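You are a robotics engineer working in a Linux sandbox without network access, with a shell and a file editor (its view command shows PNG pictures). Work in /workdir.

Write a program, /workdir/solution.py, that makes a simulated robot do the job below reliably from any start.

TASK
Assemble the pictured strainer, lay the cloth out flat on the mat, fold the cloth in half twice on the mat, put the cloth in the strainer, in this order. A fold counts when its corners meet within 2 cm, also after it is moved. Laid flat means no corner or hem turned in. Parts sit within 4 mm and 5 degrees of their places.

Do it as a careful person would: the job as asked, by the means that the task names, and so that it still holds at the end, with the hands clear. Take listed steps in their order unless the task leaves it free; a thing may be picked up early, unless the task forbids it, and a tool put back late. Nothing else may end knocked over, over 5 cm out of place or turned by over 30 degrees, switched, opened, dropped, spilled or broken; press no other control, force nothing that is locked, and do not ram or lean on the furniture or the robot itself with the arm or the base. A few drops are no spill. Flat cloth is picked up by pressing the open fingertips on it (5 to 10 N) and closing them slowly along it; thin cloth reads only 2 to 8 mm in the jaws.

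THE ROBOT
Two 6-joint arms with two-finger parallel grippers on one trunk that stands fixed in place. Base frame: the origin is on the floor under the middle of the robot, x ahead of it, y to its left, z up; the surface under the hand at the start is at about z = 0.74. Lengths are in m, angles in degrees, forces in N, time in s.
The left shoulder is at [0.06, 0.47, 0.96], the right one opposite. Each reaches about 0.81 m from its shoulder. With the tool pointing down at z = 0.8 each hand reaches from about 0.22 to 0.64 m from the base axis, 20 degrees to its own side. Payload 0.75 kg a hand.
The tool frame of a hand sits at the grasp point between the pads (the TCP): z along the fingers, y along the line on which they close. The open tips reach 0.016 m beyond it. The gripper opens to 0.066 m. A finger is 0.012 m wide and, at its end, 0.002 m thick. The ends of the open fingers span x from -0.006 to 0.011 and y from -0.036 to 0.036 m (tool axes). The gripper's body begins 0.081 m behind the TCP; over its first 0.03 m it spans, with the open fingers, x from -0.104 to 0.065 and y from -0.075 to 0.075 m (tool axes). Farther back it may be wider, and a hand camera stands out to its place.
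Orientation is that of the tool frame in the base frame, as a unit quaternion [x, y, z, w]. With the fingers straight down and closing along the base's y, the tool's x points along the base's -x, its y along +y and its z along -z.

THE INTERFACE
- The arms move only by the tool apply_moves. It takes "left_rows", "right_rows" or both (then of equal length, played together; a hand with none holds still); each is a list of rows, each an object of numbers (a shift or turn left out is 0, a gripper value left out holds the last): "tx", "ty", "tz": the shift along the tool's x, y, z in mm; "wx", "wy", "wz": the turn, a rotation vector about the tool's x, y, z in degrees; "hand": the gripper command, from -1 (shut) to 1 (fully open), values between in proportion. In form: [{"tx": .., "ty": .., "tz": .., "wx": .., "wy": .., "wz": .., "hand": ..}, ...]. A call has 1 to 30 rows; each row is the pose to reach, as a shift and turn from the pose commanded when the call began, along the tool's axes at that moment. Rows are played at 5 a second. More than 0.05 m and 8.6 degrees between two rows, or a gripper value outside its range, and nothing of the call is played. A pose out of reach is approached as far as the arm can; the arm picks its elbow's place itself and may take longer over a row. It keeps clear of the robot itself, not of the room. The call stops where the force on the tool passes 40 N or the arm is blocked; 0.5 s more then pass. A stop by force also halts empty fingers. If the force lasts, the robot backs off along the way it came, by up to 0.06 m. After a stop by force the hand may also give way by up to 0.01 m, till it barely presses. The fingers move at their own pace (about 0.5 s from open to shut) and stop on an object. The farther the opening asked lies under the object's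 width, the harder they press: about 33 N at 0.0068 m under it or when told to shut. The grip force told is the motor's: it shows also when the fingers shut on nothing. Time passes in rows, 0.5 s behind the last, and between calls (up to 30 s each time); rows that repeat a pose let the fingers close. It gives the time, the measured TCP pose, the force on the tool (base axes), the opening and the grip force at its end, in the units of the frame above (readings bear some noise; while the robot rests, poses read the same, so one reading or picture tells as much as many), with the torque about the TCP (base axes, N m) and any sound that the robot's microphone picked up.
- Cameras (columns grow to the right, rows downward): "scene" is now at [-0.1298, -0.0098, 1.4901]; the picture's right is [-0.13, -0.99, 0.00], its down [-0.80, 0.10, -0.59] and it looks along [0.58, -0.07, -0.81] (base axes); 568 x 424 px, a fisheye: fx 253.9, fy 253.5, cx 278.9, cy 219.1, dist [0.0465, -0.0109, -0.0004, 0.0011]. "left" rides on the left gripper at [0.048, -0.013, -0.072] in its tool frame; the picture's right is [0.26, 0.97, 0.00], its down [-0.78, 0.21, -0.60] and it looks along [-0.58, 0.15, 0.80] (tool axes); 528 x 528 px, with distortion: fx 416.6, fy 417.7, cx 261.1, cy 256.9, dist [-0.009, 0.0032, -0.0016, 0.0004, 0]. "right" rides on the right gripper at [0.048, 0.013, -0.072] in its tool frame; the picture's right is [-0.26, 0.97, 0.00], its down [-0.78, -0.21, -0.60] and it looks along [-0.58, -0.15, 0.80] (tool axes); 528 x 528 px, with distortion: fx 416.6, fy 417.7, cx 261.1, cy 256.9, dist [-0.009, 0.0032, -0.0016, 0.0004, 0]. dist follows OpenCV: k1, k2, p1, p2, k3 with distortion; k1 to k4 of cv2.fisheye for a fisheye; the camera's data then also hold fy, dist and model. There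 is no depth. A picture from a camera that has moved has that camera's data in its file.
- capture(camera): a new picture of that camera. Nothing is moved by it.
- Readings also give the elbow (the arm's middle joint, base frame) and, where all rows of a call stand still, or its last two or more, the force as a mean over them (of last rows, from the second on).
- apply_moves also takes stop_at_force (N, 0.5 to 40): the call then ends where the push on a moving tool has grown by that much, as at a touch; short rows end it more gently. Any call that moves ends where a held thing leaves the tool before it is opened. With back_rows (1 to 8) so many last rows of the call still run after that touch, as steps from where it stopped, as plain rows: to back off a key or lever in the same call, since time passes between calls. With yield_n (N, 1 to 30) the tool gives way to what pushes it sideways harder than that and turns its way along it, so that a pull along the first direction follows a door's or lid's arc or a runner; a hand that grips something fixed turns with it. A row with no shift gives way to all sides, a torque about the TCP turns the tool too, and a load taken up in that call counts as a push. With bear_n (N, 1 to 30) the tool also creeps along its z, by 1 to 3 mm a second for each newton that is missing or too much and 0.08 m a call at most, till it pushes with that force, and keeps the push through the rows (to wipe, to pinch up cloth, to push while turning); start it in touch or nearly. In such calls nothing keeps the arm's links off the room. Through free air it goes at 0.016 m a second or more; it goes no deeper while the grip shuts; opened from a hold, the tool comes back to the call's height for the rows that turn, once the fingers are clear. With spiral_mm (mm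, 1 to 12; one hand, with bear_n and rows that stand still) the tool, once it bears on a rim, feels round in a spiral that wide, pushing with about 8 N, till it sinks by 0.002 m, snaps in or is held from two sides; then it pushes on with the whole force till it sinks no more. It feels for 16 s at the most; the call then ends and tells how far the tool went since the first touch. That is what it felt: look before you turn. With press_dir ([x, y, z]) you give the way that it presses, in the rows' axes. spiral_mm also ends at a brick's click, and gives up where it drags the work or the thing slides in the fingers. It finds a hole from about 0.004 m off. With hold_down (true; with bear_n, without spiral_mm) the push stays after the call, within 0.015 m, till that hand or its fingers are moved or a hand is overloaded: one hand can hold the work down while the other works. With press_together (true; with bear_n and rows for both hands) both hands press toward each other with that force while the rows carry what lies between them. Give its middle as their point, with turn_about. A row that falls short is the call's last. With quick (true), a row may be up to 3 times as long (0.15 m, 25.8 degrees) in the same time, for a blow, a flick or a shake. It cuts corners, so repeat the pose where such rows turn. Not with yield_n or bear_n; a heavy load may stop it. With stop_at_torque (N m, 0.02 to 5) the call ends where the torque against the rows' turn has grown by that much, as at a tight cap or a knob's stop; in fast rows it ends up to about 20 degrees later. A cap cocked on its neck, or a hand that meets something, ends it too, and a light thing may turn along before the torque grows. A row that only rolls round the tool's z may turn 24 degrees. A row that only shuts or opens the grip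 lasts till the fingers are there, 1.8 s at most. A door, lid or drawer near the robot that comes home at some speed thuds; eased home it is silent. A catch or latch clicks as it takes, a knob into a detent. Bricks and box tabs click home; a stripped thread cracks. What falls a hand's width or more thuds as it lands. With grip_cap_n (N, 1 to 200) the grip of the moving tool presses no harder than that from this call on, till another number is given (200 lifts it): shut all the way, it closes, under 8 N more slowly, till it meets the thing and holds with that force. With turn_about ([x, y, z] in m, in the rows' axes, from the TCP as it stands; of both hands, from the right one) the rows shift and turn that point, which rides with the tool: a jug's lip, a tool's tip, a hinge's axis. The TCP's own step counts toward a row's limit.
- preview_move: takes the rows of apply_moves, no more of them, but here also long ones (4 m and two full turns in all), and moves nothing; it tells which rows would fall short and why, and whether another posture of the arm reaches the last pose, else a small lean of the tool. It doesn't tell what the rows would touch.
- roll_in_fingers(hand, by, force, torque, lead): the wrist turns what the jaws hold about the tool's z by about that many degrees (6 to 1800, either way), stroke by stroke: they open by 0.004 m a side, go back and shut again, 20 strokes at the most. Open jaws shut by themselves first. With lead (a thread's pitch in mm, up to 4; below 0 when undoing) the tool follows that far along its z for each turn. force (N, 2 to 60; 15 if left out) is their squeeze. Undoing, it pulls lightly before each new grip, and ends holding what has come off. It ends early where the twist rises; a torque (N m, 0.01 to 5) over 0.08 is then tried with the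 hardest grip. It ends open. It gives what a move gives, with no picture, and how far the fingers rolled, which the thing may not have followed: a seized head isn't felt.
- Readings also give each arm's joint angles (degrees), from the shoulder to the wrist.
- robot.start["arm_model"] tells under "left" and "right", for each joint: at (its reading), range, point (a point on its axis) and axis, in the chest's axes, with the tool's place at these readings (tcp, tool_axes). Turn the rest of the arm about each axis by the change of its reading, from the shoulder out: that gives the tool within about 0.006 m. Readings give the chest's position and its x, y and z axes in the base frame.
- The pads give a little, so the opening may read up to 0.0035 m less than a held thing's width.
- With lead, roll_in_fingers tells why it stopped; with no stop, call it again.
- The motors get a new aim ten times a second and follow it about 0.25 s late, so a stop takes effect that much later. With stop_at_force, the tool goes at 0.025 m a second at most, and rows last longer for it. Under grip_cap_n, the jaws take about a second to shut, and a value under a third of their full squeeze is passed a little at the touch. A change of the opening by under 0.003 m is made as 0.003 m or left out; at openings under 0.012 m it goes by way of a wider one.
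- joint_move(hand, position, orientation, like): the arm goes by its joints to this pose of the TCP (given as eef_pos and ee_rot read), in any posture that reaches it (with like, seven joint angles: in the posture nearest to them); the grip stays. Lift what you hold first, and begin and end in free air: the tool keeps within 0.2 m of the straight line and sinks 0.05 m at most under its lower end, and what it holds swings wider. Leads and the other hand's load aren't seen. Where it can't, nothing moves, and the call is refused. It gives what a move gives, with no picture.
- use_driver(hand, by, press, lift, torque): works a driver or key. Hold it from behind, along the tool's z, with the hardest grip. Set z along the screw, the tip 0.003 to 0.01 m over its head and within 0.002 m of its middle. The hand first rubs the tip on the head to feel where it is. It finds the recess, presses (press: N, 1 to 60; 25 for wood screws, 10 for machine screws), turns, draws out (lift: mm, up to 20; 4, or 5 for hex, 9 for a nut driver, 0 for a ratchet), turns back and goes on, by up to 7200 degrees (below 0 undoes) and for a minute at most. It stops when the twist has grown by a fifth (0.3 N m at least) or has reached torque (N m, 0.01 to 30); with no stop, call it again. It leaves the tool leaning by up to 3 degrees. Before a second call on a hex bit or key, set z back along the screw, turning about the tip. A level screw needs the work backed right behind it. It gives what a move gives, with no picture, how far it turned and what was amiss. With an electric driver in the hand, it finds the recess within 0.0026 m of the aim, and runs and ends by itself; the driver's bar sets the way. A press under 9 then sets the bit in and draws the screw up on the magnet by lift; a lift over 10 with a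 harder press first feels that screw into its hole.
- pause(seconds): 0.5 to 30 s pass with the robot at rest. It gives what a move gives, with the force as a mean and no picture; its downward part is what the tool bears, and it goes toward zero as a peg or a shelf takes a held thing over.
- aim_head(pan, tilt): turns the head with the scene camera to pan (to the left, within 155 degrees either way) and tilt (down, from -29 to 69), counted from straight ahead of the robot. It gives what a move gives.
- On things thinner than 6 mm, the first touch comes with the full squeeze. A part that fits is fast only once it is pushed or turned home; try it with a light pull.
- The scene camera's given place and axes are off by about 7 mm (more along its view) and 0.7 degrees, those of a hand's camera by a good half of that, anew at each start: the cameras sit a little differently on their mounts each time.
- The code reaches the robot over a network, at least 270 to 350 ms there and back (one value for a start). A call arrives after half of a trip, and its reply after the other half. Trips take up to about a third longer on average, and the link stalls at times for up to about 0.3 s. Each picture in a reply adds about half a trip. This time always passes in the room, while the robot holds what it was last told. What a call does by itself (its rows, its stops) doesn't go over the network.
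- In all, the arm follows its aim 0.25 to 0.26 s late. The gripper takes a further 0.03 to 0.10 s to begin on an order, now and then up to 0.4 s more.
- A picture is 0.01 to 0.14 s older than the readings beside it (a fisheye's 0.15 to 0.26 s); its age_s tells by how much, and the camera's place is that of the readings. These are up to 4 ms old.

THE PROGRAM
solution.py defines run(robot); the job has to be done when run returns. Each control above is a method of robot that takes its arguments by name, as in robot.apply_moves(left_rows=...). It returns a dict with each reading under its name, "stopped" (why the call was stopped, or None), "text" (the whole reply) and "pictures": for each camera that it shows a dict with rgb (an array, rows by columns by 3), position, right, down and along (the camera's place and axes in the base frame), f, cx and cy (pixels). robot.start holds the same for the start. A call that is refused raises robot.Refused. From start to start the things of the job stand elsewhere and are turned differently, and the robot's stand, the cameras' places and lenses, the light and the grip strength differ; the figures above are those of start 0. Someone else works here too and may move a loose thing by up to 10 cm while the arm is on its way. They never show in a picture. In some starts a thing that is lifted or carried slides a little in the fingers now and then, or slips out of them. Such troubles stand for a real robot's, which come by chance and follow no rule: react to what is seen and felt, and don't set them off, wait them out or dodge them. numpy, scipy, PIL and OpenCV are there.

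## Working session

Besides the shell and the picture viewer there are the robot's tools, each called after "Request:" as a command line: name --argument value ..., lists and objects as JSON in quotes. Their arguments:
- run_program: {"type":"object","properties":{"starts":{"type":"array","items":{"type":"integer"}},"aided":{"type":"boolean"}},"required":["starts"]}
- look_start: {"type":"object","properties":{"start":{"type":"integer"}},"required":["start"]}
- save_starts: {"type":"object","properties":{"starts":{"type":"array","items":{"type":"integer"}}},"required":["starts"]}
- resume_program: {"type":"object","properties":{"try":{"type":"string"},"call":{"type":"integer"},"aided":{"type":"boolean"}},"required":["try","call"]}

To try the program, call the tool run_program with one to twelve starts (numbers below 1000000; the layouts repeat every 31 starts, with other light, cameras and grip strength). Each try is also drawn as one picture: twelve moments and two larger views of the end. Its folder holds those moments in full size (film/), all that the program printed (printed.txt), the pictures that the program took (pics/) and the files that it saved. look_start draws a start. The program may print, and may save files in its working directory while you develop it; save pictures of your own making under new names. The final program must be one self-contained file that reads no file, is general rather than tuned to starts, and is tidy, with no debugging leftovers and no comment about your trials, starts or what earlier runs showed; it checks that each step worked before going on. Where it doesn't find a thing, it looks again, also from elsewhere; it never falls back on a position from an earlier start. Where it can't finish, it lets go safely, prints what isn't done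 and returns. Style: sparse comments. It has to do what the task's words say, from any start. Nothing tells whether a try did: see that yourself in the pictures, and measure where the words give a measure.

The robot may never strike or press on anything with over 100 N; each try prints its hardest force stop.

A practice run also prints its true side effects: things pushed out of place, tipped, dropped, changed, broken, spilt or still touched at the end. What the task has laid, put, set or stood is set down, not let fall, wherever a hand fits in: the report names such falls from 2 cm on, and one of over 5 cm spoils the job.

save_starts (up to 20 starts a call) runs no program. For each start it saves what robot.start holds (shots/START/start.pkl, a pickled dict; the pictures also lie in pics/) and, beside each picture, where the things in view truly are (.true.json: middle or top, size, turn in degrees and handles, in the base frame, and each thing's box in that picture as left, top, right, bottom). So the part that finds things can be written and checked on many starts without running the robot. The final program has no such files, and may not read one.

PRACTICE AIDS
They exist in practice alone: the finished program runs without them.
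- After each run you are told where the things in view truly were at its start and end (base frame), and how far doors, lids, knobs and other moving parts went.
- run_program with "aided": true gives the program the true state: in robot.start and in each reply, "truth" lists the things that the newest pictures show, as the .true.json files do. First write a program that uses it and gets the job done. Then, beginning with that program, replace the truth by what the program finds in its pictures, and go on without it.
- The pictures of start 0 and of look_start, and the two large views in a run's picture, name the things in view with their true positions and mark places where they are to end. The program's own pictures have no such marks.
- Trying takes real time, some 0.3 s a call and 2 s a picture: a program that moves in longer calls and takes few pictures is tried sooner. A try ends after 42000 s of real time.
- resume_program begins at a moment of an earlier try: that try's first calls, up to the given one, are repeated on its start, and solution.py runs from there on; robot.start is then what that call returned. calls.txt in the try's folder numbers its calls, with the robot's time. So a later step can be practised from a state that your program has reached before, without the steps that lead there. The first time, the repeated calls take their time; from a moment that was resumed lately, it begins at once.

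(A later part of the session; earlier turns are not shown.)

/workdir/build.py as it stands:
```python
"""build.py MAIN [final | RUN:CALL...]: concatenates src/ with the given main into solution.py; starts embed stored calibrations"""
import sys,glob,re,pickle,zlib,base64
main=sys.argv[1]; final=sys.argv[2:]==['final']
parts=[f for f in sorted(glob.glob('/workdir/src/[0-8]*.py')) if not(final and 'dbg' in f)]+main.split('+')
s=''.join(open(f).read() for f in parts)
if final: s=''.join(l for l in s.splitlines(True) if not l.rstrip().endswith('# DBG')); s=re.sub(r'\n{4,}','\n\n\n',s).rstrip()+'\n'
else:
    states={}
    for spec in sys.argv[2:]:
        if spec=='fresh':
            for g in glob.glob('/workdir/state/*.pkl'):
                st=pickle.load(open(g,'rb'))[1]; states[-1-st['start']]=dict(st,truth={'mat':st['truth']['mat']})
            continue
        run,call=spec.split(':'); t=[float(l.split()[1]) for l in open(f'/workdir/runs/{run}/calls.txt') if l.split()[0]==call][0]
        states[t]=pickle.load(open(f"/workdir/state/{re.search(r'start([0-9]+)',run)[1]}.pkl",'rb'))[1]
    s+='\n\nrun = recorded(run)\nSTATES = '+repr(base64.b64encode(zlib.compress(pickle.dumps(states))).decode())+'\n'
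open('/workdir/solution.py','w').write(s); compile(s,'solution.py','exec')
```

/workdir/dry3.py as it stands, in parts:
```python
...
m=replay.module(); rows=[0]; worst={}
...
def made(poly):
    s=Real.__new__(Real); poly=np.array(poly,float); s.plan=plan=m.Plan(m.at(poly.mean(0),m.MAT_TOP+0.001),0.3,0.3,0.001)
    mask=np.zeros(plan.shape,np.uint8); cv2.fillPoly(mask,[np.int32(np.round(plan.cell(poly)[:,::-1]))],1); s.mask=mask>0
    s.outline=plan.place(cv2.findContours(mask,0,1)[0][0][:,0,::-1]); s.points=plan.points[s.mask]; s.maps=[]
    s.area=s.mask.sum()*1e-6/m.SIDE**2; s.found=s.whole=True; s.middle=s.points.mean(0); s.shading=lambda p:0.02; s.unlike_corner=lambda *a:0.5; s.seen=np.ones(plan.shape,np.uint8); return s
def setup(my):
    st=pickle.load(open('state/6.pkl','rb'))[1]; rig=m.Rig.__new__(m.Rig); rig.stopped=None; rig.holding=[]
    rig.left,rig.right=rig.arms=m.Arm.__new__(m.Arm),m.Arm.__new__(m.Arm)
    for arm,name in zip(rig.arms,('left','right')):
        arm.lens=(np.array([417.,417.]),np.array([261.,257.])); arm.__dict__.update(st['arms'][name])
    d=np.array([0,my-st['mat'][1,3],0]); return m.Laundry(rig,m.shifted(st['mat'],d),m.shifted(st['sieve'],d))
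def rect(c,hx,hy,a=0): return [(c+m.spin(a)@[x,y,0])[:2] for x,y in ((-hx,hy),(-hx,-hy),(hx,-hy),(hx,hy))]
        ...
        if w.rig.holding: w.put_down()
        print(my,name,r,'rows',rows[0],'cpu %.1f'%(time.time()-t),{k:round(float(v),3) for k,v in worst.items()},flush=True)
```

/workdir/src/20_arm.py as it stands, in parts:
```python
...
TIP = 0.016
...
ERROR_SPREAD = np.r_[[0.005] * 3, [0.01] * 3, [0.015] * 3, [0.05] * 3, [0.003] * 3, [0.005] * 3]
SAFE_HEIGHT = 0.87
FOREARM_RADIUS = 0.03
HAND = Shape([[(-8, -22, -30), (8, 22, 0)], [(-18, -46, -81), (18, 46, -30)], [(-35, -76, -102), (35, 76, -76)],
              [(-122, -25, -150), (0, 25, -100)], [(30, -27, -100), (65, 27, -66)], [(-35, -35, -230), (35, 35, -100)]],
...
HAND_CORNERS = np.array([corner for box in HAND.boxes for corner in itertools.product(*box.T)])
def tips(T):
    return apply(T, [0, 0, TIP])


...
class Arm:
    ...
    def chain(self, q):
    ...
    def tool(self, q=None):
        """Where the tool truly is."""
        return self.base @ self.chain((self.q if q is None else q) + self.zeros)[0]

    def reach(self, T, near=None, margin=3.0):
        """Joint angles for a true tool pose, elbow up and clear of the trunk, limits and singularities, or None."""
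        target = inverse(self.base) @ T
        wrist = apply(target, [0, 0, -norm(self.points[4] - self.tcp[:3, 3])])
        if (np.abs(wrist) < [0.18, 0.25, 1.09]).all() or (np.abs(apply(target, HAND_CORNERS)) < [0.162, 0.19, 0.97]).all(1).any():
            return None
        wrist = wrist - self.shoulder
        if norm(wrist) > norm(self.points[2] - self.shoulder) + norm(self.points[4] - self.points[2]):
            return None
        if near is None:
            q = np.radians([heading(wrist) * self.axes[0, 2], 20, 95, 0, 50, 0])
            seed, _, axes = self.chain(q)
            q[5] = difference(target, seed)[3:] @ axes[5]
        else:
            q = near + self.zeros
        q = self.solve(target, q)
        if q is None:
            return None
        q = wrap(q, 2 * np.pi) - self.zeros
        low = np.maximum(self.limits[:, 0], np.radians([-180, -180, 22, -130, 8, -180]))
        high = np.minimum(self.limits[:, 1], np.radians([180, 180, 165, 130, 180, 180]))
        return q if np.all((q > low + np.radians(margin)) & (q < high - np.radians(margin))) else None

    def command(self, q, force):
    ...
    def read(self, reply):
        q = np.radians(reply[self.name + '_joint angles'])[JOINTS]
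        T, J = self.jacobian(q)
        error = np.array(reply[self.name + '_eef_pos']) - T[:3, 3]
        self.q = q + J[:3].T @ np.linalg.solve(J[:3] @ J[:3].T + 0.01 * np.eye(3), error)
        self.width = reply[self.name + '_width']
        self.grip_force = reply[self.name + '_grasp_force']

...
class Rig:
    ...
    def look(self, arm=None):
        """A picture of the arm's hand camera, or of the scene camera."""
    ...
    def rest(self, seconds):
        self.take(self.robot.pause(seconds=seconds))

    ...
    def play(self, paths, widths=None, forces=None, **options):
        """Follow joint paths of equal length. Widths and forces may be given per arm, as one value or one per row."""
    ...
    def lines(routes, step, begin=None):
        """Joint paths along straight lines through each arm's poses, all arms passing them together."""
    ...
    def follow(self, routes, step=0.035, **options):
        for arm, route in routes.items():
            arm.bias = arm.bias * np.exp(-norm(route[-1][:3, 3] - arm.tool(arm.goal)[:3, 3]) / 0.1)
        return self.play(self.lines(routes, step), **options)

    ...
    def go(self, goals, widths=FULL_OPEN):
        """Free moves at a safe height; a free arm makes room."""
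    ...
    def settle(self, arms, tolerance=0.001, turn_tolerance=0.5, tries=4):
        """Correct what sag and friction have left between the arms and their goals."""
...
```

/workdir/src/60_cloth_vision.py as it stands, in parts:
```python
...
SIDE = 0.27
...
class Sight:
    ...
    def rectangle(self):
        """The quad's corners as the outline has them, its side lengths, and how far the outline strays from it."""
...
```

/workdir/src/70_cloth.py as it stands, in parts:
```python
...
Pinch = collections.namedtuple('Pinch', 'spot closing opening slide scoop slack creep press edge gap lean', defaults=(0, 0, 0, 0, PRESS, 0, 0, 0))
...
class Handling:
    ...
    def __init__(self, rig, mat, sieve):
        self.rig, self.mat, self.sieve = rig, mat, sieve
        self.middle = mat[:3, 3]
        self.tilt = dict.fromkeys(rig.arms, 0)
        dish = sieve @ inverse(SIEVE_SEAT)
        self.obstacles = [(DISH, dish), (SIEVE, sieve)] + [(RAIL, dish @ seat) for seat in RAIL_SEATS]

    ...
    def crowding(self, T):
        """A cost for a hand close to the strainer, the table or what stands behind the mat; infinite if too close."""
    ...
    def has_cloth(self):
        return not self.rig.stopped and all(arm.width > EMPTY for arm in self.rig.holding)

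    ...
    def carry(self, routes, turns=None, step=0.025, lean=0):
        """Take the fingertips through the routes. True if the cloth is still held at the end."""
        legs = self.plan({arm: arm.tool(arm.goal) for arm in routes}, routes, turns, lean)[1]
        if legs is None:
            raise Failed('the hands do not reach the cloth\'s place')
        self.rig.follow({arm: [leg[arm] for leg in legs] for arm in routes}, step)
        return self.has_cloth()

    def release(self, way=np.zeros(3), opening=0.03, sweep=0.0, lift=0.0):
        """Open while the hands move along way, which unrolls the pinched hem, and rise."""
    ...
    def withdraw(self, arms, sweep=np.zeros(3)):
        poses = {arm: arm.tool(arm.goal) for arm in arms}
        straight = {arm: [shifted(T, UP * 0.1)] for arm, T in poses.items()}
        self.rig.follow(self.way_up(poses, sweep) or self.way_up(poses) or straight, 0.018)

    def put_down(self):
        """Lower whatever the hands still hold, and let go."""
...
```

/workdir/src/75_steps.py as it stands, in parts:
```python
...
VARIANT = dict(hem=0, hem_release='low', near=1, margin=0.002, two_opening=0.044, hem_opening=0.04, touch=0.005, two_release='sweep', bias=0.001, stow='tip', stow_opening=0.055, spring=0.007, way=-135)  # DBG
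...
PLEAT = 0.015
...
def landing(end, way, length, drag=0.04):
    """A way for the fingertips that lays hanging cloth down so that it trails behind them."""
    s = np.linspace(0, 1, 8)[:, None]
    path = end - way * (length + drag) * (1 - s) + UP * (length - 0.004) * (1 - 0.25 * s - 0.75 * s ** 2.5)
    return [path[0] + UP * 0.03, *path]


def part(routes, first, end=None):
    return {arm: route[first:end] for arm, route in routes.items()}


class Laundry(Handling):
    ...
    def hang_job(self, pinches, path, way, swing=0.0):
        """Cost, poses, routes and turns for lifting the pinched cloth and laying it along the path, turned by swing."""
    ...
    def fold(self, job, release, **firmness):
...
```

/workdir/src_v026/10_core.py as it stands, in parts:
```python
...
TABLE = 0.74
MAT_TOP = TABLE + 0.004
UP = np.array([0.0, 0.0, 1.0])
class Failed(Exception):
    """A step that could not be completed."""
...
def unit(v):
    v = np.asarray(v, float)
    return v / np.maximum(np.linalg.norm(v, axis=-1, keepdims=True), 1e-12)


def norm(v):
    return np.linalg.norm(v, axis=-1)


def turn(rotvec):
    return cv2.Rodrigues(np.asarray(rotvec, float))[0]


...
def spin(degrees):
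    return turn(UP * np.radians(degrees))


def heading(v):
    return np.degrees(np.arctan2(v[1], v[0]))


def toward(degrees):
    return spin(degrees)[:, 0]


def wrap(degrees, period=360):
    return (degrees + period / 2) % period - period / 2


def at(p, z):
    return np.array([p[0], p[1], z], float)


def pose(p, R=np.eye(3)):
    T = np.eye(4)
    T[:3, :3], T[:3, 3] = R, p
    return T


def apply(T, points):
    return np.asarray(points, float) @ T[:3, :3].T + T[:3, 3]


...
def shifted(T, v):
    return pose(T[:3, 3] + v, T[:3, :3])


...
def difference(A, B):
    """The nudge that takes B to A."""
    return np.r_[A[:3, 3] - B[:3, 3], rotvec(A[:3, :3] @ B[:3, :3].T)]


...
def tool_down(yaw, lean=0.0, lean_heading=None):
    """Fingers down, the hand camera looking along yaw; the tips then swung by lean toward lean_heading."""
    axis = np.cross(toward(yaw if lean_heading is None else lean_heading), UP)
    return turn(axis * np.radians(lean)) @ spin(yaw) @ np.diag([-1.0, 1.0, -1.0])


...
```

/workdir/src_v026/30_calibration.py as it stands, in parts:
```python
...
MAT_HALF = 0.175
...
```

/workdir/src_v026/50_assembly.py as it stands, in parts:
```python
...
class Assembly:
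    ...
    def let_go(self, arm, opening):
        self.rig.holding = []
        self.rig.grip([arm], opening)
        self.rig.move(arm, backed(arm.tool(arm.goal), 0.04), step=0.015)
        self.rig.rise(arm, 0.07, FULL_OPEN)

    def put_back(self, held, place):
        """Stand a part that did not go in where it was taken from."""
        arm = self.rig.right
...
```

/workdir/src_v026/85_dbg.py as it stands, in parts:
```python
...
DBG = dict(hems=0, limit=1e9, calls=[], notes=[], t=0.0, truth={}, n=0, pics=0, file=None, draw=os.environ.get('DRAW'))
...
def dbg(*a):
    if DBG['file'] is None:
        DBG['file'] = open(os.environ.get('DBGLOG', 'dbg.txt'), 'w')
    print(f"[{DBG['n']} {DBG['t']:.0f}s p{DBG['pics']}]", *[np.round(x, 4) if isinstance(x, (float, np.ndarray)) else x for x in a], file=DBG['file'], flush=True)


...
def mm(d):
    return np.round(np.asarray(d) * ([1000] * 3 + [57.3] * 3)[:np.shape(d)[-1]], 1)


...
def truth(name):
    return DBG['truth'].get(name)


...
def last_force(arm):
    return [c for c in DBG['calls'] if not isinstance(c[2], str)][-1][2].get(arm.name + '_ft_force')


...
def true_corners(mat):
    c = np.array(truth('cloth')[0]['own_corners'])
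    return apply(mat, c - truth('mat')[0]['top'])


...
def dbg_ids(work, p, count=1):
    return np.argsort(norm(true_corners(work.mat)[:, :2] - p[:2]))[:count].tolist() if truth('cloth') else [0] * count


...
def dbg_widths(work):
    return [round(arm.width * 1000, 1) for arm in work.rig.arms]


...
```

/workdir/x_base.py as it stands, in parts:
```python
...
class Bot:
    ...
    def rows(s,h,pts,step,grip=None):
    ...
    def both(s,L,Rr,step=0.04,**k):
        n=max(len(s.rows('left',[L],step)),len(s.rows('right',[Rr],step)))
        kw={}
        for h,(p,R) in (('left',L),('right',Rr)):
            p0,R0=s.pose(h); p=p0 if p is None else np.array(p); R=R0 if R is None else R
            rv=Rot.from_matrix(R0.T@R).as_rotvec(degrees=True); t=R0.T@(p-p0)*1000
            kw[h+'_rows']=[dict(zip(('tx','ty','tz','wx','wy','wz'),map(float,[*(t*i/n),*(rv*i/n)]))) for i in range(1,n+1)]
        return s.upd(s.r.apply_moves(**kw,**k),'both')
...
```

```bash
cd /workdir && python3 - <<'E'
import re
p='src/20_arm.py'; s=open(p).read()
old=s[s.index("        if (np.abs(wrist) < [0.18, 0.25, 1.09])"):s.index("        wrist = wrist - self.shoulder")]
s=s.replace(old,"""        if (np.abs(wrist) < [0.18, 0.25, 1.09]).all():
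            return None
""")
s=s.replace("""        return q if np.all((q > low + np.radians(margin)) & (q < high - np.radians(margin))) else None
""","""        if not np.all((q > low + np.radians(margin)) & (q < high - np.radians(margin))):
            return None
        hand = np.abs(apply(self.chain(q)[0], HAND_CORNERS))
        return None if any((hand < np.add(box, 0.001 * margin)).all(1).any() for box in TRUNK) else q
""")
s=s.replace("SAFE_HEIGHT = 0.87\n","SAFE_HEIGHT = 0.87\nTRUNK = [(0.171, 0.6, 0.85), (0.15, 0.19, 0.97)]\n")
open(p,'w').write(s)
p='src/70_cloth.py'; s=open(p).read()
s=s.replace("        self.middle = mat[:3, 3]\n","        self.middle = mat[:3, 3]\n        self.edge = self.middle[0] - MAT_HALF - 0.042\n")
open(p,'w').write(s)
E
cat > exp/edge.py <<'E'


def zlog(work, tag):
    """Held pair, free pair (top minus bottom), held minus free, and the corner hand from both."""
    if not truth('cloth'):
        return
    c = true_corners(work.mat); DBG['corners'] = c
    (hb, ht), (fb, ft), arm = DBG['zed']
    i = lambda v: mm(v).round().astype(int).tolist()
    held, free = (c[hb] + c[ht]) / 2, (c[fb] + c[ft]) / 2
    dbg('Z', tag, 'held', i(c[ht] - c[hb]), 'free', i(c[ft] - c[fb]), 'h-f', i(held - free), 'h-tip', i(held - tips(arm.tool())),
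        'f', i(free - [0, 0, MAT_TOP]), 'z', i(c[[fb, ft, ht, hb], 2][:3] - MAT_TOP) + i(c[[hb], 2] - MAT_TOP), 'most', int(1000 * norm(c[:, None] - c[None]).max()), dbg_widths(work))


def fold_once(self, sight):
    rig, V = self.rig, VARIANT
    quad = sight.rectangle()[0]
    ends = (quad[0] + quad[3]) / 2, (quad[1] + quad[2]) / 2
    along = unit(ends[0] - ends[1])
    pinches = {arm: Pinch(end - along * arm.side * 0.025, heading(along) + 90, 0.04) for arm, end in zip(rig.arms, ends)}
    half = norm(ends[0] - ends[1]) / 2 - 0.025
    crease = max(-0.07, self.middle[1] - 0.075)
    self.folded = at([self.edge - V['overhang'] + SIDE / 2, crease + SIDE / 4], MAT_TOP)
    first, last = min(crease + 0.12, 0.07), crease + PLEAT
    x = 0.025 - V['overhang']
    marks = [(90, 0.062, 0, 0.16), (90, -0.038, 0, 0.145), (90, -0.038, 0, 0.085)] + [
        [(75, -0.011, 0, 0.085), (55, 0.009, 0.15, 0.07), (35, 0.014, 0.4, 0.05), (15, x + 0.007, 0.7, 0.03), (0, x, 0.9, 0.02), (0, x, 1, 0.013)],
        [(90, 0.054, 0, 0.085), (75, 0.094, 0, 0.05), (50, 0.094, 0.2, 0.03), (25, 0.054, 0.55, 0.022), (5, x + 0.007, 0.9, 0.018), (0, x, 1, 0.013)]][V['turn']]
    path = [np.array([self.edge + x, first + (last - first) * share, TABLE + z]) + toward(way) * half for way, x, share, z in marks]
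    swings = wrap(90 - heading(along)) + np.array(marks)[:, 0] - 90
    return self.fold(self.hang_job(pinches, path, toward(-90), swings), 'sweep')


ATTITUDES = np.array(list(itertools.product(range(10, 61, 5), range(-20, 41, 5), range(-30, 31, 10))), float)


def sideways(arm, point, roll, lean, pitch, skew=0):
    """The pose of a hand that reaches in from its side, with the fingers above each other, rolled over away from the robot."""
    R = spin(-arm.side * skew) @ tool_down(0, lean, -90 * arm.side) @ turn(-UP * arm.side * np.radians(roll)) @ turn([0, np.radians(pitch), 0])
    return pose(point - R[:, 2] * TIP, R)


def side_route(self, arm, points, rolls, leans, pitch, joints):
    poses, before = [], np.array([leans[0], pitch, 0])
    for point, roll, lean in zip(points, rolls, leans):
        costs = np.abs(ATTITUDES - [lean, pitch, 0]).sum(1) + ((ATTITUDES - before) ** 2).sum(1) / 25
        for before in ATTITUDES[np.argsort(costs)[:500]]:
            T = sideways(arm, point, roll, *before)
            q = arm.reach(T, margin=2) if self.crowding(T) < 0.7 else None
            if q is not None and np.abs(q - joints).max() < 1.3:
                break
        else:
            dbg('no side pose', arm.name, point, roll)
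            raise Failed('the hands do not reach across the cloth')
        dbg('side', arm.name, point, int(roll), before, np.degrees(q).round()) if os.environ.get('LEGS') else None
        poses, joints = poses + [T], q
    return poses


def clamp_job(self, arm, rim):
    """Poses and openings that bring the lower finger down beside the table, under the cloth's rim (a y) and up to the other finger."""
    V = VARIANT
    bite, depth, lean = V['bite'], V['depth'], V['lean']
    marks = (-0.02, 0.15, 0.066), (-0.02, 0.02, 0.066), (-0.012, -depth, 0.066), (0.85 * bite, -depth, 0.066), (0.78 * bite, -0.75 * depth, 0.058), \
        (0.72 * bite, -0.5 * depth, 0.046), (0.8 * bite, -0.25 * depth, 0.032), (0.92 * bite, 0, 0.016), (bite, 0.005, 0.0)
    for pitch in range(10, 36, 5):
        poses = []
        for inward, z, opening in marks:
            x = self.edge - 0.01 + (min(z, 0) if poses[2:] else -depth) * np.tan(np.radians(pitch)) / np.cos(np.radians(lean))
            lower = np.array([x, rim - arm.side * inward, TABLE + z])
            poses.append(sideways(arm, lower + opening / 2 * np.array([0, -arm.side * np.cos(np.radians(lean)), np.sin(np.radians(lean))]), 0, lean, pitch))
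        if all(arm.reach(T, margin=2) is not None for T in poses):
            dbg('clamp', arm.name, pitch, tips(poses[-1]), 'low', round(min(apply(T, HAND_CORNERS[16:])[:, 2].min() for T in poses) - TABLE, 4))
            return poses, [mark[2] for mark in marks], pitch
    raise Failed('the hands do not reach the table\'s edge')


def clamp(self, arm, poses, openings):
    rig = self.rig
    rig.follow({arm: poses[1:3]}, 0.015)
    rig.settle([arm], 0.002, 1, 2)
    rig.follow({arm: poses[3:4]}, 0.008)
    rig.settle([arm], 0.002, 1, 2)
    dbg('under', arm.name, mm(difference(arm.tool(), poses[3])), last_force(arm)); zlog(self, 'under'); rig.look(arm)
    paths = rig.lines({arm: poses[4:]}, 0.05)
    rig.play(paths, {arm: openings[4:]})
    rig.holding.append(arm)
    rig.settle([arm], 0.002, 1, 1)
    dbg('clamped', arm.name, mm(difference(arm.tool(), poses[-1])), last_force(arm)); zlog(self, 'clamped'); rig.look(arm)
    return self.has_cloth()


def fold_again(self, sight):
    rig, V = self.rig, VARIANT
    quad = sight.quad()
    hem, crease, far_crease, far_hem = quad
    sides = {rig.left: (hem, far_hem), rig.right: (crease, far_crease)}
    if truth('cloth'):
        c = true_corners(self.mat)
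        DBG['zed'] = [sorted(dbg_ids(self, p, 2), key=lambda i: c[i, 2]) for p in (hem, far_hem)] + [rig.left]
        DBG['pairs'] = []
        dbg('seen off', mm(c[DBG['zed'][0]] - hem).round().tolist(), mm(c[DBG['zed'][1]] - far_hem).round().tolist(), 'quad', mm(quad)[:, :2].round().tolist())
    zlog(self, 'before')
    if not self.edge - 0.05 < hem[0] < self.edge - 0.008:
        raise Failed('the strip does not overhang')
    jobs, routes, ends = {}, {}, {}
    for arm, (near, far) in sides.items():
        along = unit(far - near)
        jobs[arm] = poses, _, pitch = self.clamp_job(arm, (near + along * (self.edge - near[0]))[1])
        first = tips(poses[-1])
        last = at(first + along * (2 * (far - first) @ along - V['length'] + V['bias']), MAT_TOP + V['high'])
        if V['fold'] == 'roll':
            s = np.array([0.08, 0.18, 0.3, 0.42, 0.54, 0.66, 0.78, 0.9, 1])
            points = first + (last - first) * s[:, None] + np.sin(np.pi * s)[:, None] * [0, -arm.side * 0.006, V['apex']]
            rolls, leans = 180 * (s + 0.08 * np.sin(2 * np.pi * s)), V['lean'] + 5 * s + 0 * np.sin(np.pi * s)
        else:
            x = self.middle[0] - MAT_HALF + 0.02
            marks = [(0.24, 0.05, 15), (0.25, 0.12, 35), (0.24, 0.22, 45), (0.185, 0.30, 45), (0.185, 0.215, 45), (0.29, 0.205, 45), (0.4, 0.15, 45), (x + 0.215, 0.095, 45),
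                     (x + 0.14, 0.105, 40), (x + 0.08, 0.07, 25), (x + 0.035, 0.04, 10), (x + first[0] - far[0] + V['length'] + V['bias'], 0.004 + V['high'], 0)]
            points = np.array([(a, first[1] - arm.side * roll / 15000, TABLE + z) for a, z, roll in marks])
            rolls, leans = np.array(marks)[:, 2], np.full(len(marks), 45)
        routes[arm] = self.side_route(arm, points, rolls, leans, pitch, arm.reach(poses[-1], margin=0))
    rig.go({arm: shifted(job[0][0], [0, arm.side * 0.015, 0]) for arm, job in jobs.items()})
    if not all(self.clamp(arm, *jobs[arm][:2]) for arm in rig.arms[::-1]):
        return False
    rig.look()
    cuts = (0, 2, 4, 7, 9) if V['fold'] == 'roll' else (0, 4, 8, 10, 12)
    for a, b in zip(cuts, cuts[1:]):
        rig.follow(part(routes, a, b), 0.014 if V['fold'] == 'roll' else 0.018)
        zlog(self, f'leg{b}'); rig.look() if b < cuts[-1] else None; rig.look(rig.left) if b in (4, 7, 10) else None
        if not self.has_cloth():
            return False
    rig.settle(rig.arms, 0.002, 1, 2)
    zlog(self, 'laid'); rig.look(rig.left)
    self.unclamp()
    zlog(self, 'released')
    return True


def unclamp(self):
    rig, V = self.rig, VARIANT
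    arms, rig.holding = rig.holding, []
    routes, openings = {}, (0.008, 0.016, 0.022, 0.022, 0.022)
    for arm in arms:
        T = arm.tool(arm.goal)
        closing = T[:3, 1] * -np.sign(T[1, 1]) * arm.side
        drop = MAT_TOP + 0.011 - tips(T)[2]
        marks = (0.004, 0.3), (0.009, 0.7), (0.016, 1), (V['bite'] + 0.004, 1), (V['bite'] + 0.012, 1)
        routes[arm] = [shifted(T, closing * opening / 2 + [0, arm.side * out, drop * share]) for (out, share), opening in zip(marks, openings)]
    paths = rig.lines(routes, 0.05)
    rig.play(paths, dict.fromkeys(arms, openings))
    zlog(self, 'opened')
    self.withdraw(arms)


def stow(self, sight, place, corner):
    rig, V = self.rig, VARIANT
    quad, way = sight.quad(), toward(V['way'])
    outward = unit(quad[corner] - quad.mean(0))
    tip = quad.mean(0) + outward * ((sight.outline - quad.mean(0)) @ outward).max()
    style = V['stow']
    if style == 'pleat':
        pinch, inset, options = Pinch(tip - outward * 0.052, heading(outward), 0.066, press=10), 0.085, dict(opening=0.06)
    else:
        inset = V['inset']
        pinch, options = Pinch(tip - outward * inset, heading(outward) + 90, 0.066, press=8), dict(opening=0.05)
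    first, *path = landing(place + way * (0.095 - inset) + UP * 0.011, way, 0.19 - inset)
    dbg('stow', place, style, inset)
    cost, pinches, poses, routes, turns, way = self.hang_job({rig.right: pinch}, [first + UP * 0.025] + path, way, wrap(heading(way) - heading(outward)))
    if cost == np.inf:
        raise Failed('no plan')
    zlog(self, 'S before')
    if not self.pinch(pinches, poses, least=0.002, tries=2):
        return False
    zlog(self, 'S gathered'); rig.look(rig.right)
    if not (self.carry(part(routes, 0, 2), step=0.018) and self.carry(part(routes, 2, 5), part(turns, 2, 5), step=0.018)):
        return False
    rig.rest(0.5)
    zlog(self, 'S hung'); rig.look()
    if not self.carry(part(routes, 5), step=0.018):
        return False
    zlog(self, 'S laid')
    self.release(**options)
    zlog(self, 'S released')
    return True


for f in (fold_once, fold_again, side_route, clamp_job, clamp, unclamp, stow):
    setattr(Laundry, f.__name__, f)
VARIANT.update(overhang=0.025, turn=0, bite=0.018, depth=0.03, lean=40, length=0.272, bias=0.0, high=0.022, apex=0.098, fold='roll', stow='across', inset=0.025)
E
cat > dry6.py <<'E'
from dry3 import *
for my in (-0.05,0,0.05,0.1):
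    w=setup(my); p=w.place; m.Sight=lambda *a,**k:None
    def var(f,**k):
        def g(): m.VARIANT.update(k); return f()
        return g
    one=lambda:(w.look(p),w.fold_once(made(rect(p,.135,.135,2))))[1]
    def two():
        c=m.at([w.edge-.025+.135,max(-.07,my-.075)+.0675],m.MAT_TOP); w.look(c,.17); return w.fold_again(made(rect(c,.136,.07,1)))
    def stow(real,k):
        def f():
            c=m.at([.415 if k==3 else .368,max(-.07,my-.075)+.0675],m.MAT_TOP)
            m.VARIANT['way']=-135 if real else 135; w.look(c,.14); return w.stow(made(rect(c,.069,.069,2)),w.sieve[:3,3]+m.UP*m.MESH_HEIGHT if real else m.at([.39,max(0,my-.08)],m.MAT_TOP),k)
        return f
    steps=dict(one0=var(one,turn=0),one1=var(one,turn=1),roll=var(two,fold='roll'),zed=var(two,fold='zed'))
    for k in ('across','pleat'):
        for c in (0,3): steps[f'stow_{k}{c}']=var(stow(True,c),stow=k); steps[f'mock_{k}{c}']=var(stow(False,c),stow=k)
    for name,f in steps.items():
        if sys.argv[1:] and name not in sys.argv[1:] and name.split('_')[0] not in sys.argv[1:]: continue
        rows[0]=0; worst.clear(); t=time.time(); m.dbg('=====',my,name)
        try: r=f()
        except m.Failed as e: r='FAILED '+str(e); m.dbg(traceback.format_exc()); w.rig.holding=[]
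        if w.rig.holding: w.put_down()
        print(my,name,r,'rows',rows[0],'cpu %.1f'%(time.time()-t),{k:round(float(v),3) for k,v in worst.items()},flush=True)
E
python3 build.py exp/edge.py+exp/e10.py fresh && LEGS=1 python3 dry6.py one0 one1 roll zed; grep "clamp \|no leg\|no side\|=====" /tmp/dbg.txt | head -70
```

```text
-0.05 one0 True rows 128 cpu 5.8 {'jump': 0.16, 'gap': 0.013}
-0.05 one1 True rows 131 cpu 5.0 {'jump': 0.318, 'gap': 0.008}
-0.05 roll True rows 112 cpu 0.8 {'jump': 0.241, 'gap': 0.012}
-0.05 zed True rows 160 cpu 0.8 {'jump': 0.145, 'gap': 0.012}
0 one0 True rows 124 cpu 5.6 {'jump': 0.16, 'gap': 0.011}
0 one1 True rows 124 cpu 5.1 {'jump': 0.318, 'gap': 0.011}
0 roll True rows 113 cpu 0.8 {'jump': 0.255, 'gap': 0.012}
0 zed True rows 160 cpu 0.8 {'jump': 0.145, 'gap': 0.012}
0.05 one0 True rows 123 cpu 4.9 {'jump': 0.134, 'gap': 0.012}
0.05 one1 True rows 124 cpu 5.0 {'jump': 0.237, 'gap': 0.012}
0.05 roll FAILED the right arm does not reach its way rows 107 cpu 1.0 {'jump': 0.261, 'gap': 0.022}
0.05 zed FAILED the right arm does not reach its way rows 5 cpu 0.4 {'jump': 0.089, 'gap': 0.135}
0.1 one0 True rows 120 cpu 5.2 {'jump': 0.185, 'gap': 0.013}
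0.1 one1 True rows 121 cpu 4.6 {'jump': 0.185, 'gap': 0.011}
0.1 roll True rows 111 cpu 2.2 {'jump': 0.26, 'gap': 0.009}
0.1 zed True rows 160 cpu 0.8 {'jump': 0.16, 'gap': 0.035}
[0 0s p0] ===== -0.05 one0
[0 0s p0] ===== -0.05 one1
[0 0s p0] ===== -0.05 roll
[0 0s p0] clamp left 10 [0.233 0.048 0.745] low 0.0071
[0 0s p0] clamp right 15 [ 0.233 -0.056  0.745] low 0.0035
[0 0s p0] ===== -0.05 zed
[0 0s p0] clamp left 10 [0.233 0.048 0.745] low 0.0071
[0 0s p0] clamp right 15 [ 0.233 -0.056  0.745] low 0.0035
[0 0s p0] ===== 0 one0
[0 0s p0] ===== 0 one1
[0 0s p0] ===== 0 roll
[0 0s p0] clamp left 10 [0.233 0.048 0.745] low 0.0071
[0 0s p0] clamp right 15 [ 0.233 -0.056  0.745] low 0.0035
[0 0s p0] ===== 0 zed
[0 0s p0] clamp left 10 [0.233 0.048 0.745] low 0.0071
[0 0s p0] clamp right 15 [ 0.233 -0.056  0.745] low 0.0035
[0 0s p0] ===== 0.05 one0
[0 0s p0] ===== 0.05 one1
[0 0s p0] ===== 0.05 roll
[0 0s p0] clamp left 10 [0.233 0.093 0.745] low 0.0071
[0 0s p0] clamp right 15 [ 0.233 -0.011  0.745] low 0.0035
[0 0s p0] ===== 0.05 zed
[0 0s p0] ===== 0.1 one0
[0 0s p0] ===== 0.1 one1
[0 0s p0] ===== 0.1 roll
[0 0s p0] clamp left 10 [0.233 0.143 0.745] low 0.0071
[0 0s p0] clamp right 15 [0.233 0.039 0.745] low 0.0035
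[0 0s p0] no leg 0 [array([0.4705, 0.0051, 0.7984]), array([0.4674, 0.1824, 0.7978])]
[0 0s p0] no leg 0 [array([0.4705, 0.0051, 0.7984]), array([0.4674, 0.1824, 0.7978])]
[0 0s p0] ===== 0.1 zed
[0 0s p0] clamp left 10 [0.233 0.143 0.745] low 0.0071
[0 0s p0] clamp right 15 [0.233 0.039 0.745] low 0.0035
```

```bash
cd /workdir && python3 - <<'E'
p='exp/edge.py'; s=open(p).read()
s=s.replace("""        routes[arm] = self.side_route(arm, points, rolls, leans, pitch, arm.reach(poses[-1], margin=0))
""","""        away = points[-1] + [[0, arm.side * (V['bite'] + y), z] for y, z in ((-0.004, -0.003), (0.004, -0.002), (0.008, 0.03), (0.01, 0.07), (0.01, 0.11))]
        rolls, leans = np.r_[rolls, rolls[-1] * np.array([1, 1, 1, 0.9, 0.8])], np.r_[leans, 45, 45, 40, 35, 35]
        routes[arm] = self.side_route(arm, np.r_[points, away], rolls, leans, pitch, arm.reach(poses[-1], margin=0))
""")
s=s.replace("""    self.unclamp()
    zlog(self, 'released')
""","""    rig.holding = []
    paths = rig.lines(part(routes, -5, -4), 0.004)
    rig.play(paths, {arm: np.linspace(0, 0.022, len(path) + 1)[1:] for arm, path in paths.items()})
    zlog(self, 'opened')
    rig.follow(part(routes, -4), 0.014)
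    zlog(self, 'released')
""")
s=s[:s.index("def unclamp")]+s[s.index("def stow"):]
s=s.replace("clamp, unclamp, stow","clamp, stow")
open(p,'w').write(s)
E
python3 build.py exp/edge.py+exp/e10.py fresh && LEGS=1 python3 dry6.py roll zed; grep "side \|no leg\|no side\|=====" /tmp/dbg.txt | cut -d']' -f2- | awk '/=====/{c++} c==1||c==5||c==7' | cut -c1-120
```

```text
-0.05 roll True rows 115 cpu 0.7 {'jump': 0.195, 'gap': 0.012}
-0.05 zed True rows 157 cpu 0.8 {'jump': 0.143, 'gap': 0.012}
0 roll True rows 118 cpu 0.9 {'jump': 0.255, 'gap': 0.012}
0 zed True rows 158 cpu 0.8 {'jump': 0.168, 'gap': 0.012}
0.05 roll FAILED the hands do not reach across the cloth rows 14 cpu 0.9 {'jump': 0.106, 'gap': 0.028}
0.05 zed True rows 130 cpu 0.7 {'jump': 0.148, 'gap': 0.028}
0.1 roll FAILED the hands do not reach across the cloth rows 14 cpu 0.9 {'jump': 0.109, 'gap': 0.04}
0.1 zed True rows 128 cpu 0.7 {'jump': 0.16, 'gap': 0.038}
 ===== -0.05 roll
 side left [0.2521 0.0467 0.7711] 21 [40. 10.  0.] [ 50.  32. 118.  96.  34. -15.]
 side left [0.2759 0.0453 0.8013] 45 [40. 10.  0.] [ 47.  28. 118.  95.  36.   9.]
 side left [0.3044 0.0441 0.8306] 67 [40. 10.  0.] [ 45.  25. 116.  93.  36.  34.]
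 side left [0.3329 0.0435 0.8487] 82 [40. 10.  0.] [ 43.  25. 113.  89.  36.  53.]
 side left [0.3615 0.0438 0.8536] 93 [40. 10.  0.] [ 40.  26. 109.  85.  36.  67.]
 side left [0.39   0.0449 0.8447] 106 [45. 10.  0.] [ 37.  30. 107.  95.  38.  69.]
 side left [0.4186 0.0467 0.8238] 126 [45. 10.  0.] [ 36.  34. 103.  96.  36.  86.]
 side left [0.4471 0.0491 0.7942] 153 [45. 10.  0.] [ 36.  40.  98.  93.  31. 115.]
 side left [0.4709 0.0513 0.766 ] 180 [45. 10.  0.] [ 35.  45.  92.  84.  28. 149.]
 side left [0.4709 0.0653 0.763 ] 180 [45. 10.  0.] [ 34.  44.  94.  86.  29. 146.]
 side left [0.4709 0.0733 0.764 ] 180 [45. 10.  0.] [ 33.  43.  95.  87.  30. 144.]
 side left [0.4709 0.0773 0.796 ] 180 [40. 10.  0.] [ 34.  38.  94.  67.  29. 164.]
 side left [0.4709 0.0793 0.836 ] 162 [35. 10.  0.] [ 34.  33.  93.  54.  32. 160.]
 side left [0.4709 0.0793 0.876 ] 144 [35. 10.  0.] [ 33.  29.  92.  54.  38. 143.]
 side right [ 0.2524 -0.0543  0.7711] 21 [40. 15.  0.] [ 47.  33. 118.  87.  43. -15.]
 side right [ 0.2767 -0.0522  0.8013] 45 [40. 15.  0.] [ 44.  30. 119.  91.  45.   5.]
 side right [ 0.3057 -0.0502  0.8306] 67 [40. 15.  0.] [ 42.  27. 118.  93.  44.  26.]
 side right [ 0.3348 -0.0488  0.8487] 82 [40. 15.  0.] [ 41.  25. 116.  92.  42.  43.]
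 side right [ 0.3639 -0.0483  0.8536] 93 [40. 15.  0.] [ 39.  26. 112.  91.  41.  55.]
 side right [ 0.3929 -0.0485  0.8447] 106 [45. 15.  0.] [ 36.  31. 110. 100.  44.  58.]
 side right [ 0.422  -0.0496  0.8238] 126 [45. 15.  0.] [ 36.  34. 107. 103.  39.  74.]
 side right [ 0.4511 -0.0511  0.7942] 153 [45. 15.  0.] [ 36.  39. 102. 103.  32. 101.]
 side right [ 0.4753 -0.0527  0.766 ] 180 [45. 15.  0.] [ 37.  43.  95.  90.  26. 139.]
 side right [ 0.4753 -0.0667  0.763 ] 180 [45. 15.  0.] [ 35.  43.  98.  93.  27. 135.]
 side right [ 0.4753 -0.0747  0.764 ] 180 [45. 15.  0.] [ 34.  42.  99.  94.  27. 134.]
 side right [ 0.4753 -0.0787  0.796 ] 180 [40. 15.  0.] [ 35.  36.  98.  69.  25. 158.]
 side right [ 0.4753 -0.0807  0.836 ] 162 [35. 15.  0.] [ 35.  32.  97.  57.  28. 153.]
 side right [ 0.4753 -0.0807  0.876 ] 144 [35. 15.  0.] [ 33.  28.  97.  58.  34. 134.]
 ===== 0.05 roll
 side left [0.2521 0.0917 0.7711] 21 [40. 10.  0.] [ 45.  29. 126.  97.  37. -23.]
 side left [0.2759 0.0903 0.8013] 45 [40. 10.  0.] [ 42.  25. 125.  96.  39.   2.]
 side left [0.3044 0.0891 0.8306] 67 [40. 10.  0.] [ 39.  22. 123.  93.  39.  28.]
 side left [0.3329 0.0885 0.8487] 82 [40. 10.  0.] [ 37.  21. 120.  89.  39.  47.]
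 side left [0.3615 0.0888 0.8536] 93 [40. 10.  0.] [ 35.  22. 116.  86.  39.  61.]
 side left [0.39   0.0899 0.8447] 106 [45. 10.  0.] [ 32.  27. 113.  95.  42.  64.]
 side left [0.4186 0.0917 0.8238] 126 [45. 10.  0.] [ 31.  31. 110.  96.  39.  81.]
 side left [0.4471 0.0941 0.7942] 153 [45. 10.  0.] [ 31.  36. 105.  95.  35. 108.]
 side left [0.4709 0.0963 0.766 ] 180 [45. 10.  0.] [ 30.  41.  98.  88.  31. 141.]
 side left [0.4709 0.1103 0.763 ] 180 [45. 10.  0.] [ 29.  41. 100.  89.  32. 138.]
 side left [0.4709 0.1183 0.764 ] 180 [45. 10.  0.] [ 28.  40. 101.  89.  33. 137.]
 side left [0.4709 0.1223 0.796 ] 180 [40. 10.  0.] [ 29.  35. 101.  72.  31. 155.]
 side left [0.4709 0.1243 0.836 ] 162 [35. 10.  0.] [ 29.  30.  99.  59.  34. 151.]
 side left [0.4709 0.1243 0.876 ] 144 [35. 10.  0.] [ 28.  26.  98.  58.  39. 135.]
 side right [ 0.2524 -0.0093  0.7711] 21 [40. 15.  0.] [ 52.  36. 110.  84.  41.  -7.]
 side right [ 0.2767 -0.0072  0.8013] 45 [30. 10.  0.] [ 54.  30. 106.  60.  34.  45.]
 side right [ 0.3057 -0.0052  0.8306] 67 [30. 10.  0.] [ 51.  28. 104.  57.  34.  70.]
 side right [ 0.3348 -0.0038  0.8487] 82 [30. 15.  0.] [ 48.  28. 103.  66.  35.  75.]
 side right [ 0.3639 -0.0033  0.8536] 93 [35. 15.  0.] [ 45.  30. 102.  77.  35.  74.]
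 side right [ 0.3929 -0.0035  0.8447] 106 [30. 15.  0.] [ 45.  32.  96.  62.  32. 101.]
 side right [ 0.422  -0.0046  0.8238] 126 [30. 15.  0.] [ 44.  36.  93.  59.  28. 122.]
 side right [ 0.4511 -0.0061  0.7942] 153 [40. 15.  0.] [ 42.  41.  92.  84.  24. 123.]
 side right [ 0.4753 -0.0077  0.766 ] 180 [ 45.  15. -10.] [ 44.  46.  90.  96.  13. 146.]
 no side pose right [ 0.4753 -0.0217  0.763 ] 180.0
 ===== 0.1 roll
 side left [0.2521 0.1417 0.7711] 21 [40. 10.  0.] [ 38.  26. 133.  97.  40. -30.]
 side left [0.2759 0.1403 0.8013] 45 [40. 10.  0.] [ 35.  22. 132.  94.  42.  -3.]
 side left [0.3044 0.1391 0.8306] 67 [40. 10.  0.] [ 32.  19. 130.  91.  43.  23.]
 side left [0.3329 0.1385 0.8487] 82 [40. 10.  0.] [ 30.  17. 126.  88.  43.  42.]
 side left [0.3615 0.1388 0.8536] 93 [40. 10.  0.] [ 28.  19. 122.  85.  43.  55.]
 side left [0.39   0.1399 0.8447] 106 [45. 10.  0.] [ 25.  24. 119.  93.  46.  59.]
 side left [0.4186 0.1417 0.8238] 126 [45. 10.  0.] [ 24.  29. 115.  94.  43.  76.]
 side left [0.4471 0.1441 0.7942] 153 [45. 10.  0.] [ 24.  34. 111.  95.  38. 103.]
 side left [0.4709 0.1463 0.766 ] 180 [45. 10.  0.] [ 24.  39. 105.  89.  34. 134.]
 side left [0.4709 0.1603 0.763 ] 180 [45. 10.  0.] [ 23.  39. 106.  90.  35. 131.]
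 side left [0.4709 0.1683 0.764 ] 180 [45. 10.  0.] [ 21.  38. 107.  90.  36. 131.]
 side left [0.4709 0.1723 0.796 ] 180 [40. 10.  0.] [ 23.  32. 107.  74.  33. 147.]
 side left [0.4709 0.1743 0.836 ] 162 [35. 10.  0.] [ 23.  26. 105.  62.  36. 142.]
 side left [0.4709 0.1743 0.876 ] 144 [35. 10.  0.] [ 22.  23. 104.  60.  42. 128.]
 side right [0.2524 0.0407 0.7711] 21 [40. 15.  0.] [56. 41. 99. 79. 39.  4.]
 side right [0.2767 0.0428 0.8013] 45 [30. 10.  0.] [57. 36. 95. 53. 34. 57.]
 side right [0.3057 0.0448 0.8306] 67 [30. 10.  0.] [55. 34. 93. 50. 35. 81.]
 side right [0.3348 0.0462 0.8487] 82 [30. 15.  0.] [52. 34. 92. 59. 34. 86.]
 side right [0.3639 0.0467 0.8536] 93 [35. 15.  0.] [49. 35. 92. 71. 33. 84.]
 side right [0.3929 0.0465 0.8447] 106 [30. 15.  0.] [ 49.  38.  85.  53.  32. 113.]
 side right [0.422  0.0454 0.8238] 126 [30. 15.  0.] [ 48.  42.  82.  47.  28. 137.]
 side right [0.4511 0.0439 0.7942] 153 [40. 15.  0.] [ 46.  47.  82.  70.  22. 141.]
 side right [0.4753 0.0423 0.766 ] 180 [ 50.  10. -10.] [ 45.  52.  79.  87.  19. 158.]
 no side pose right [0.4753 0.0283 0.763 ] 180.0
```

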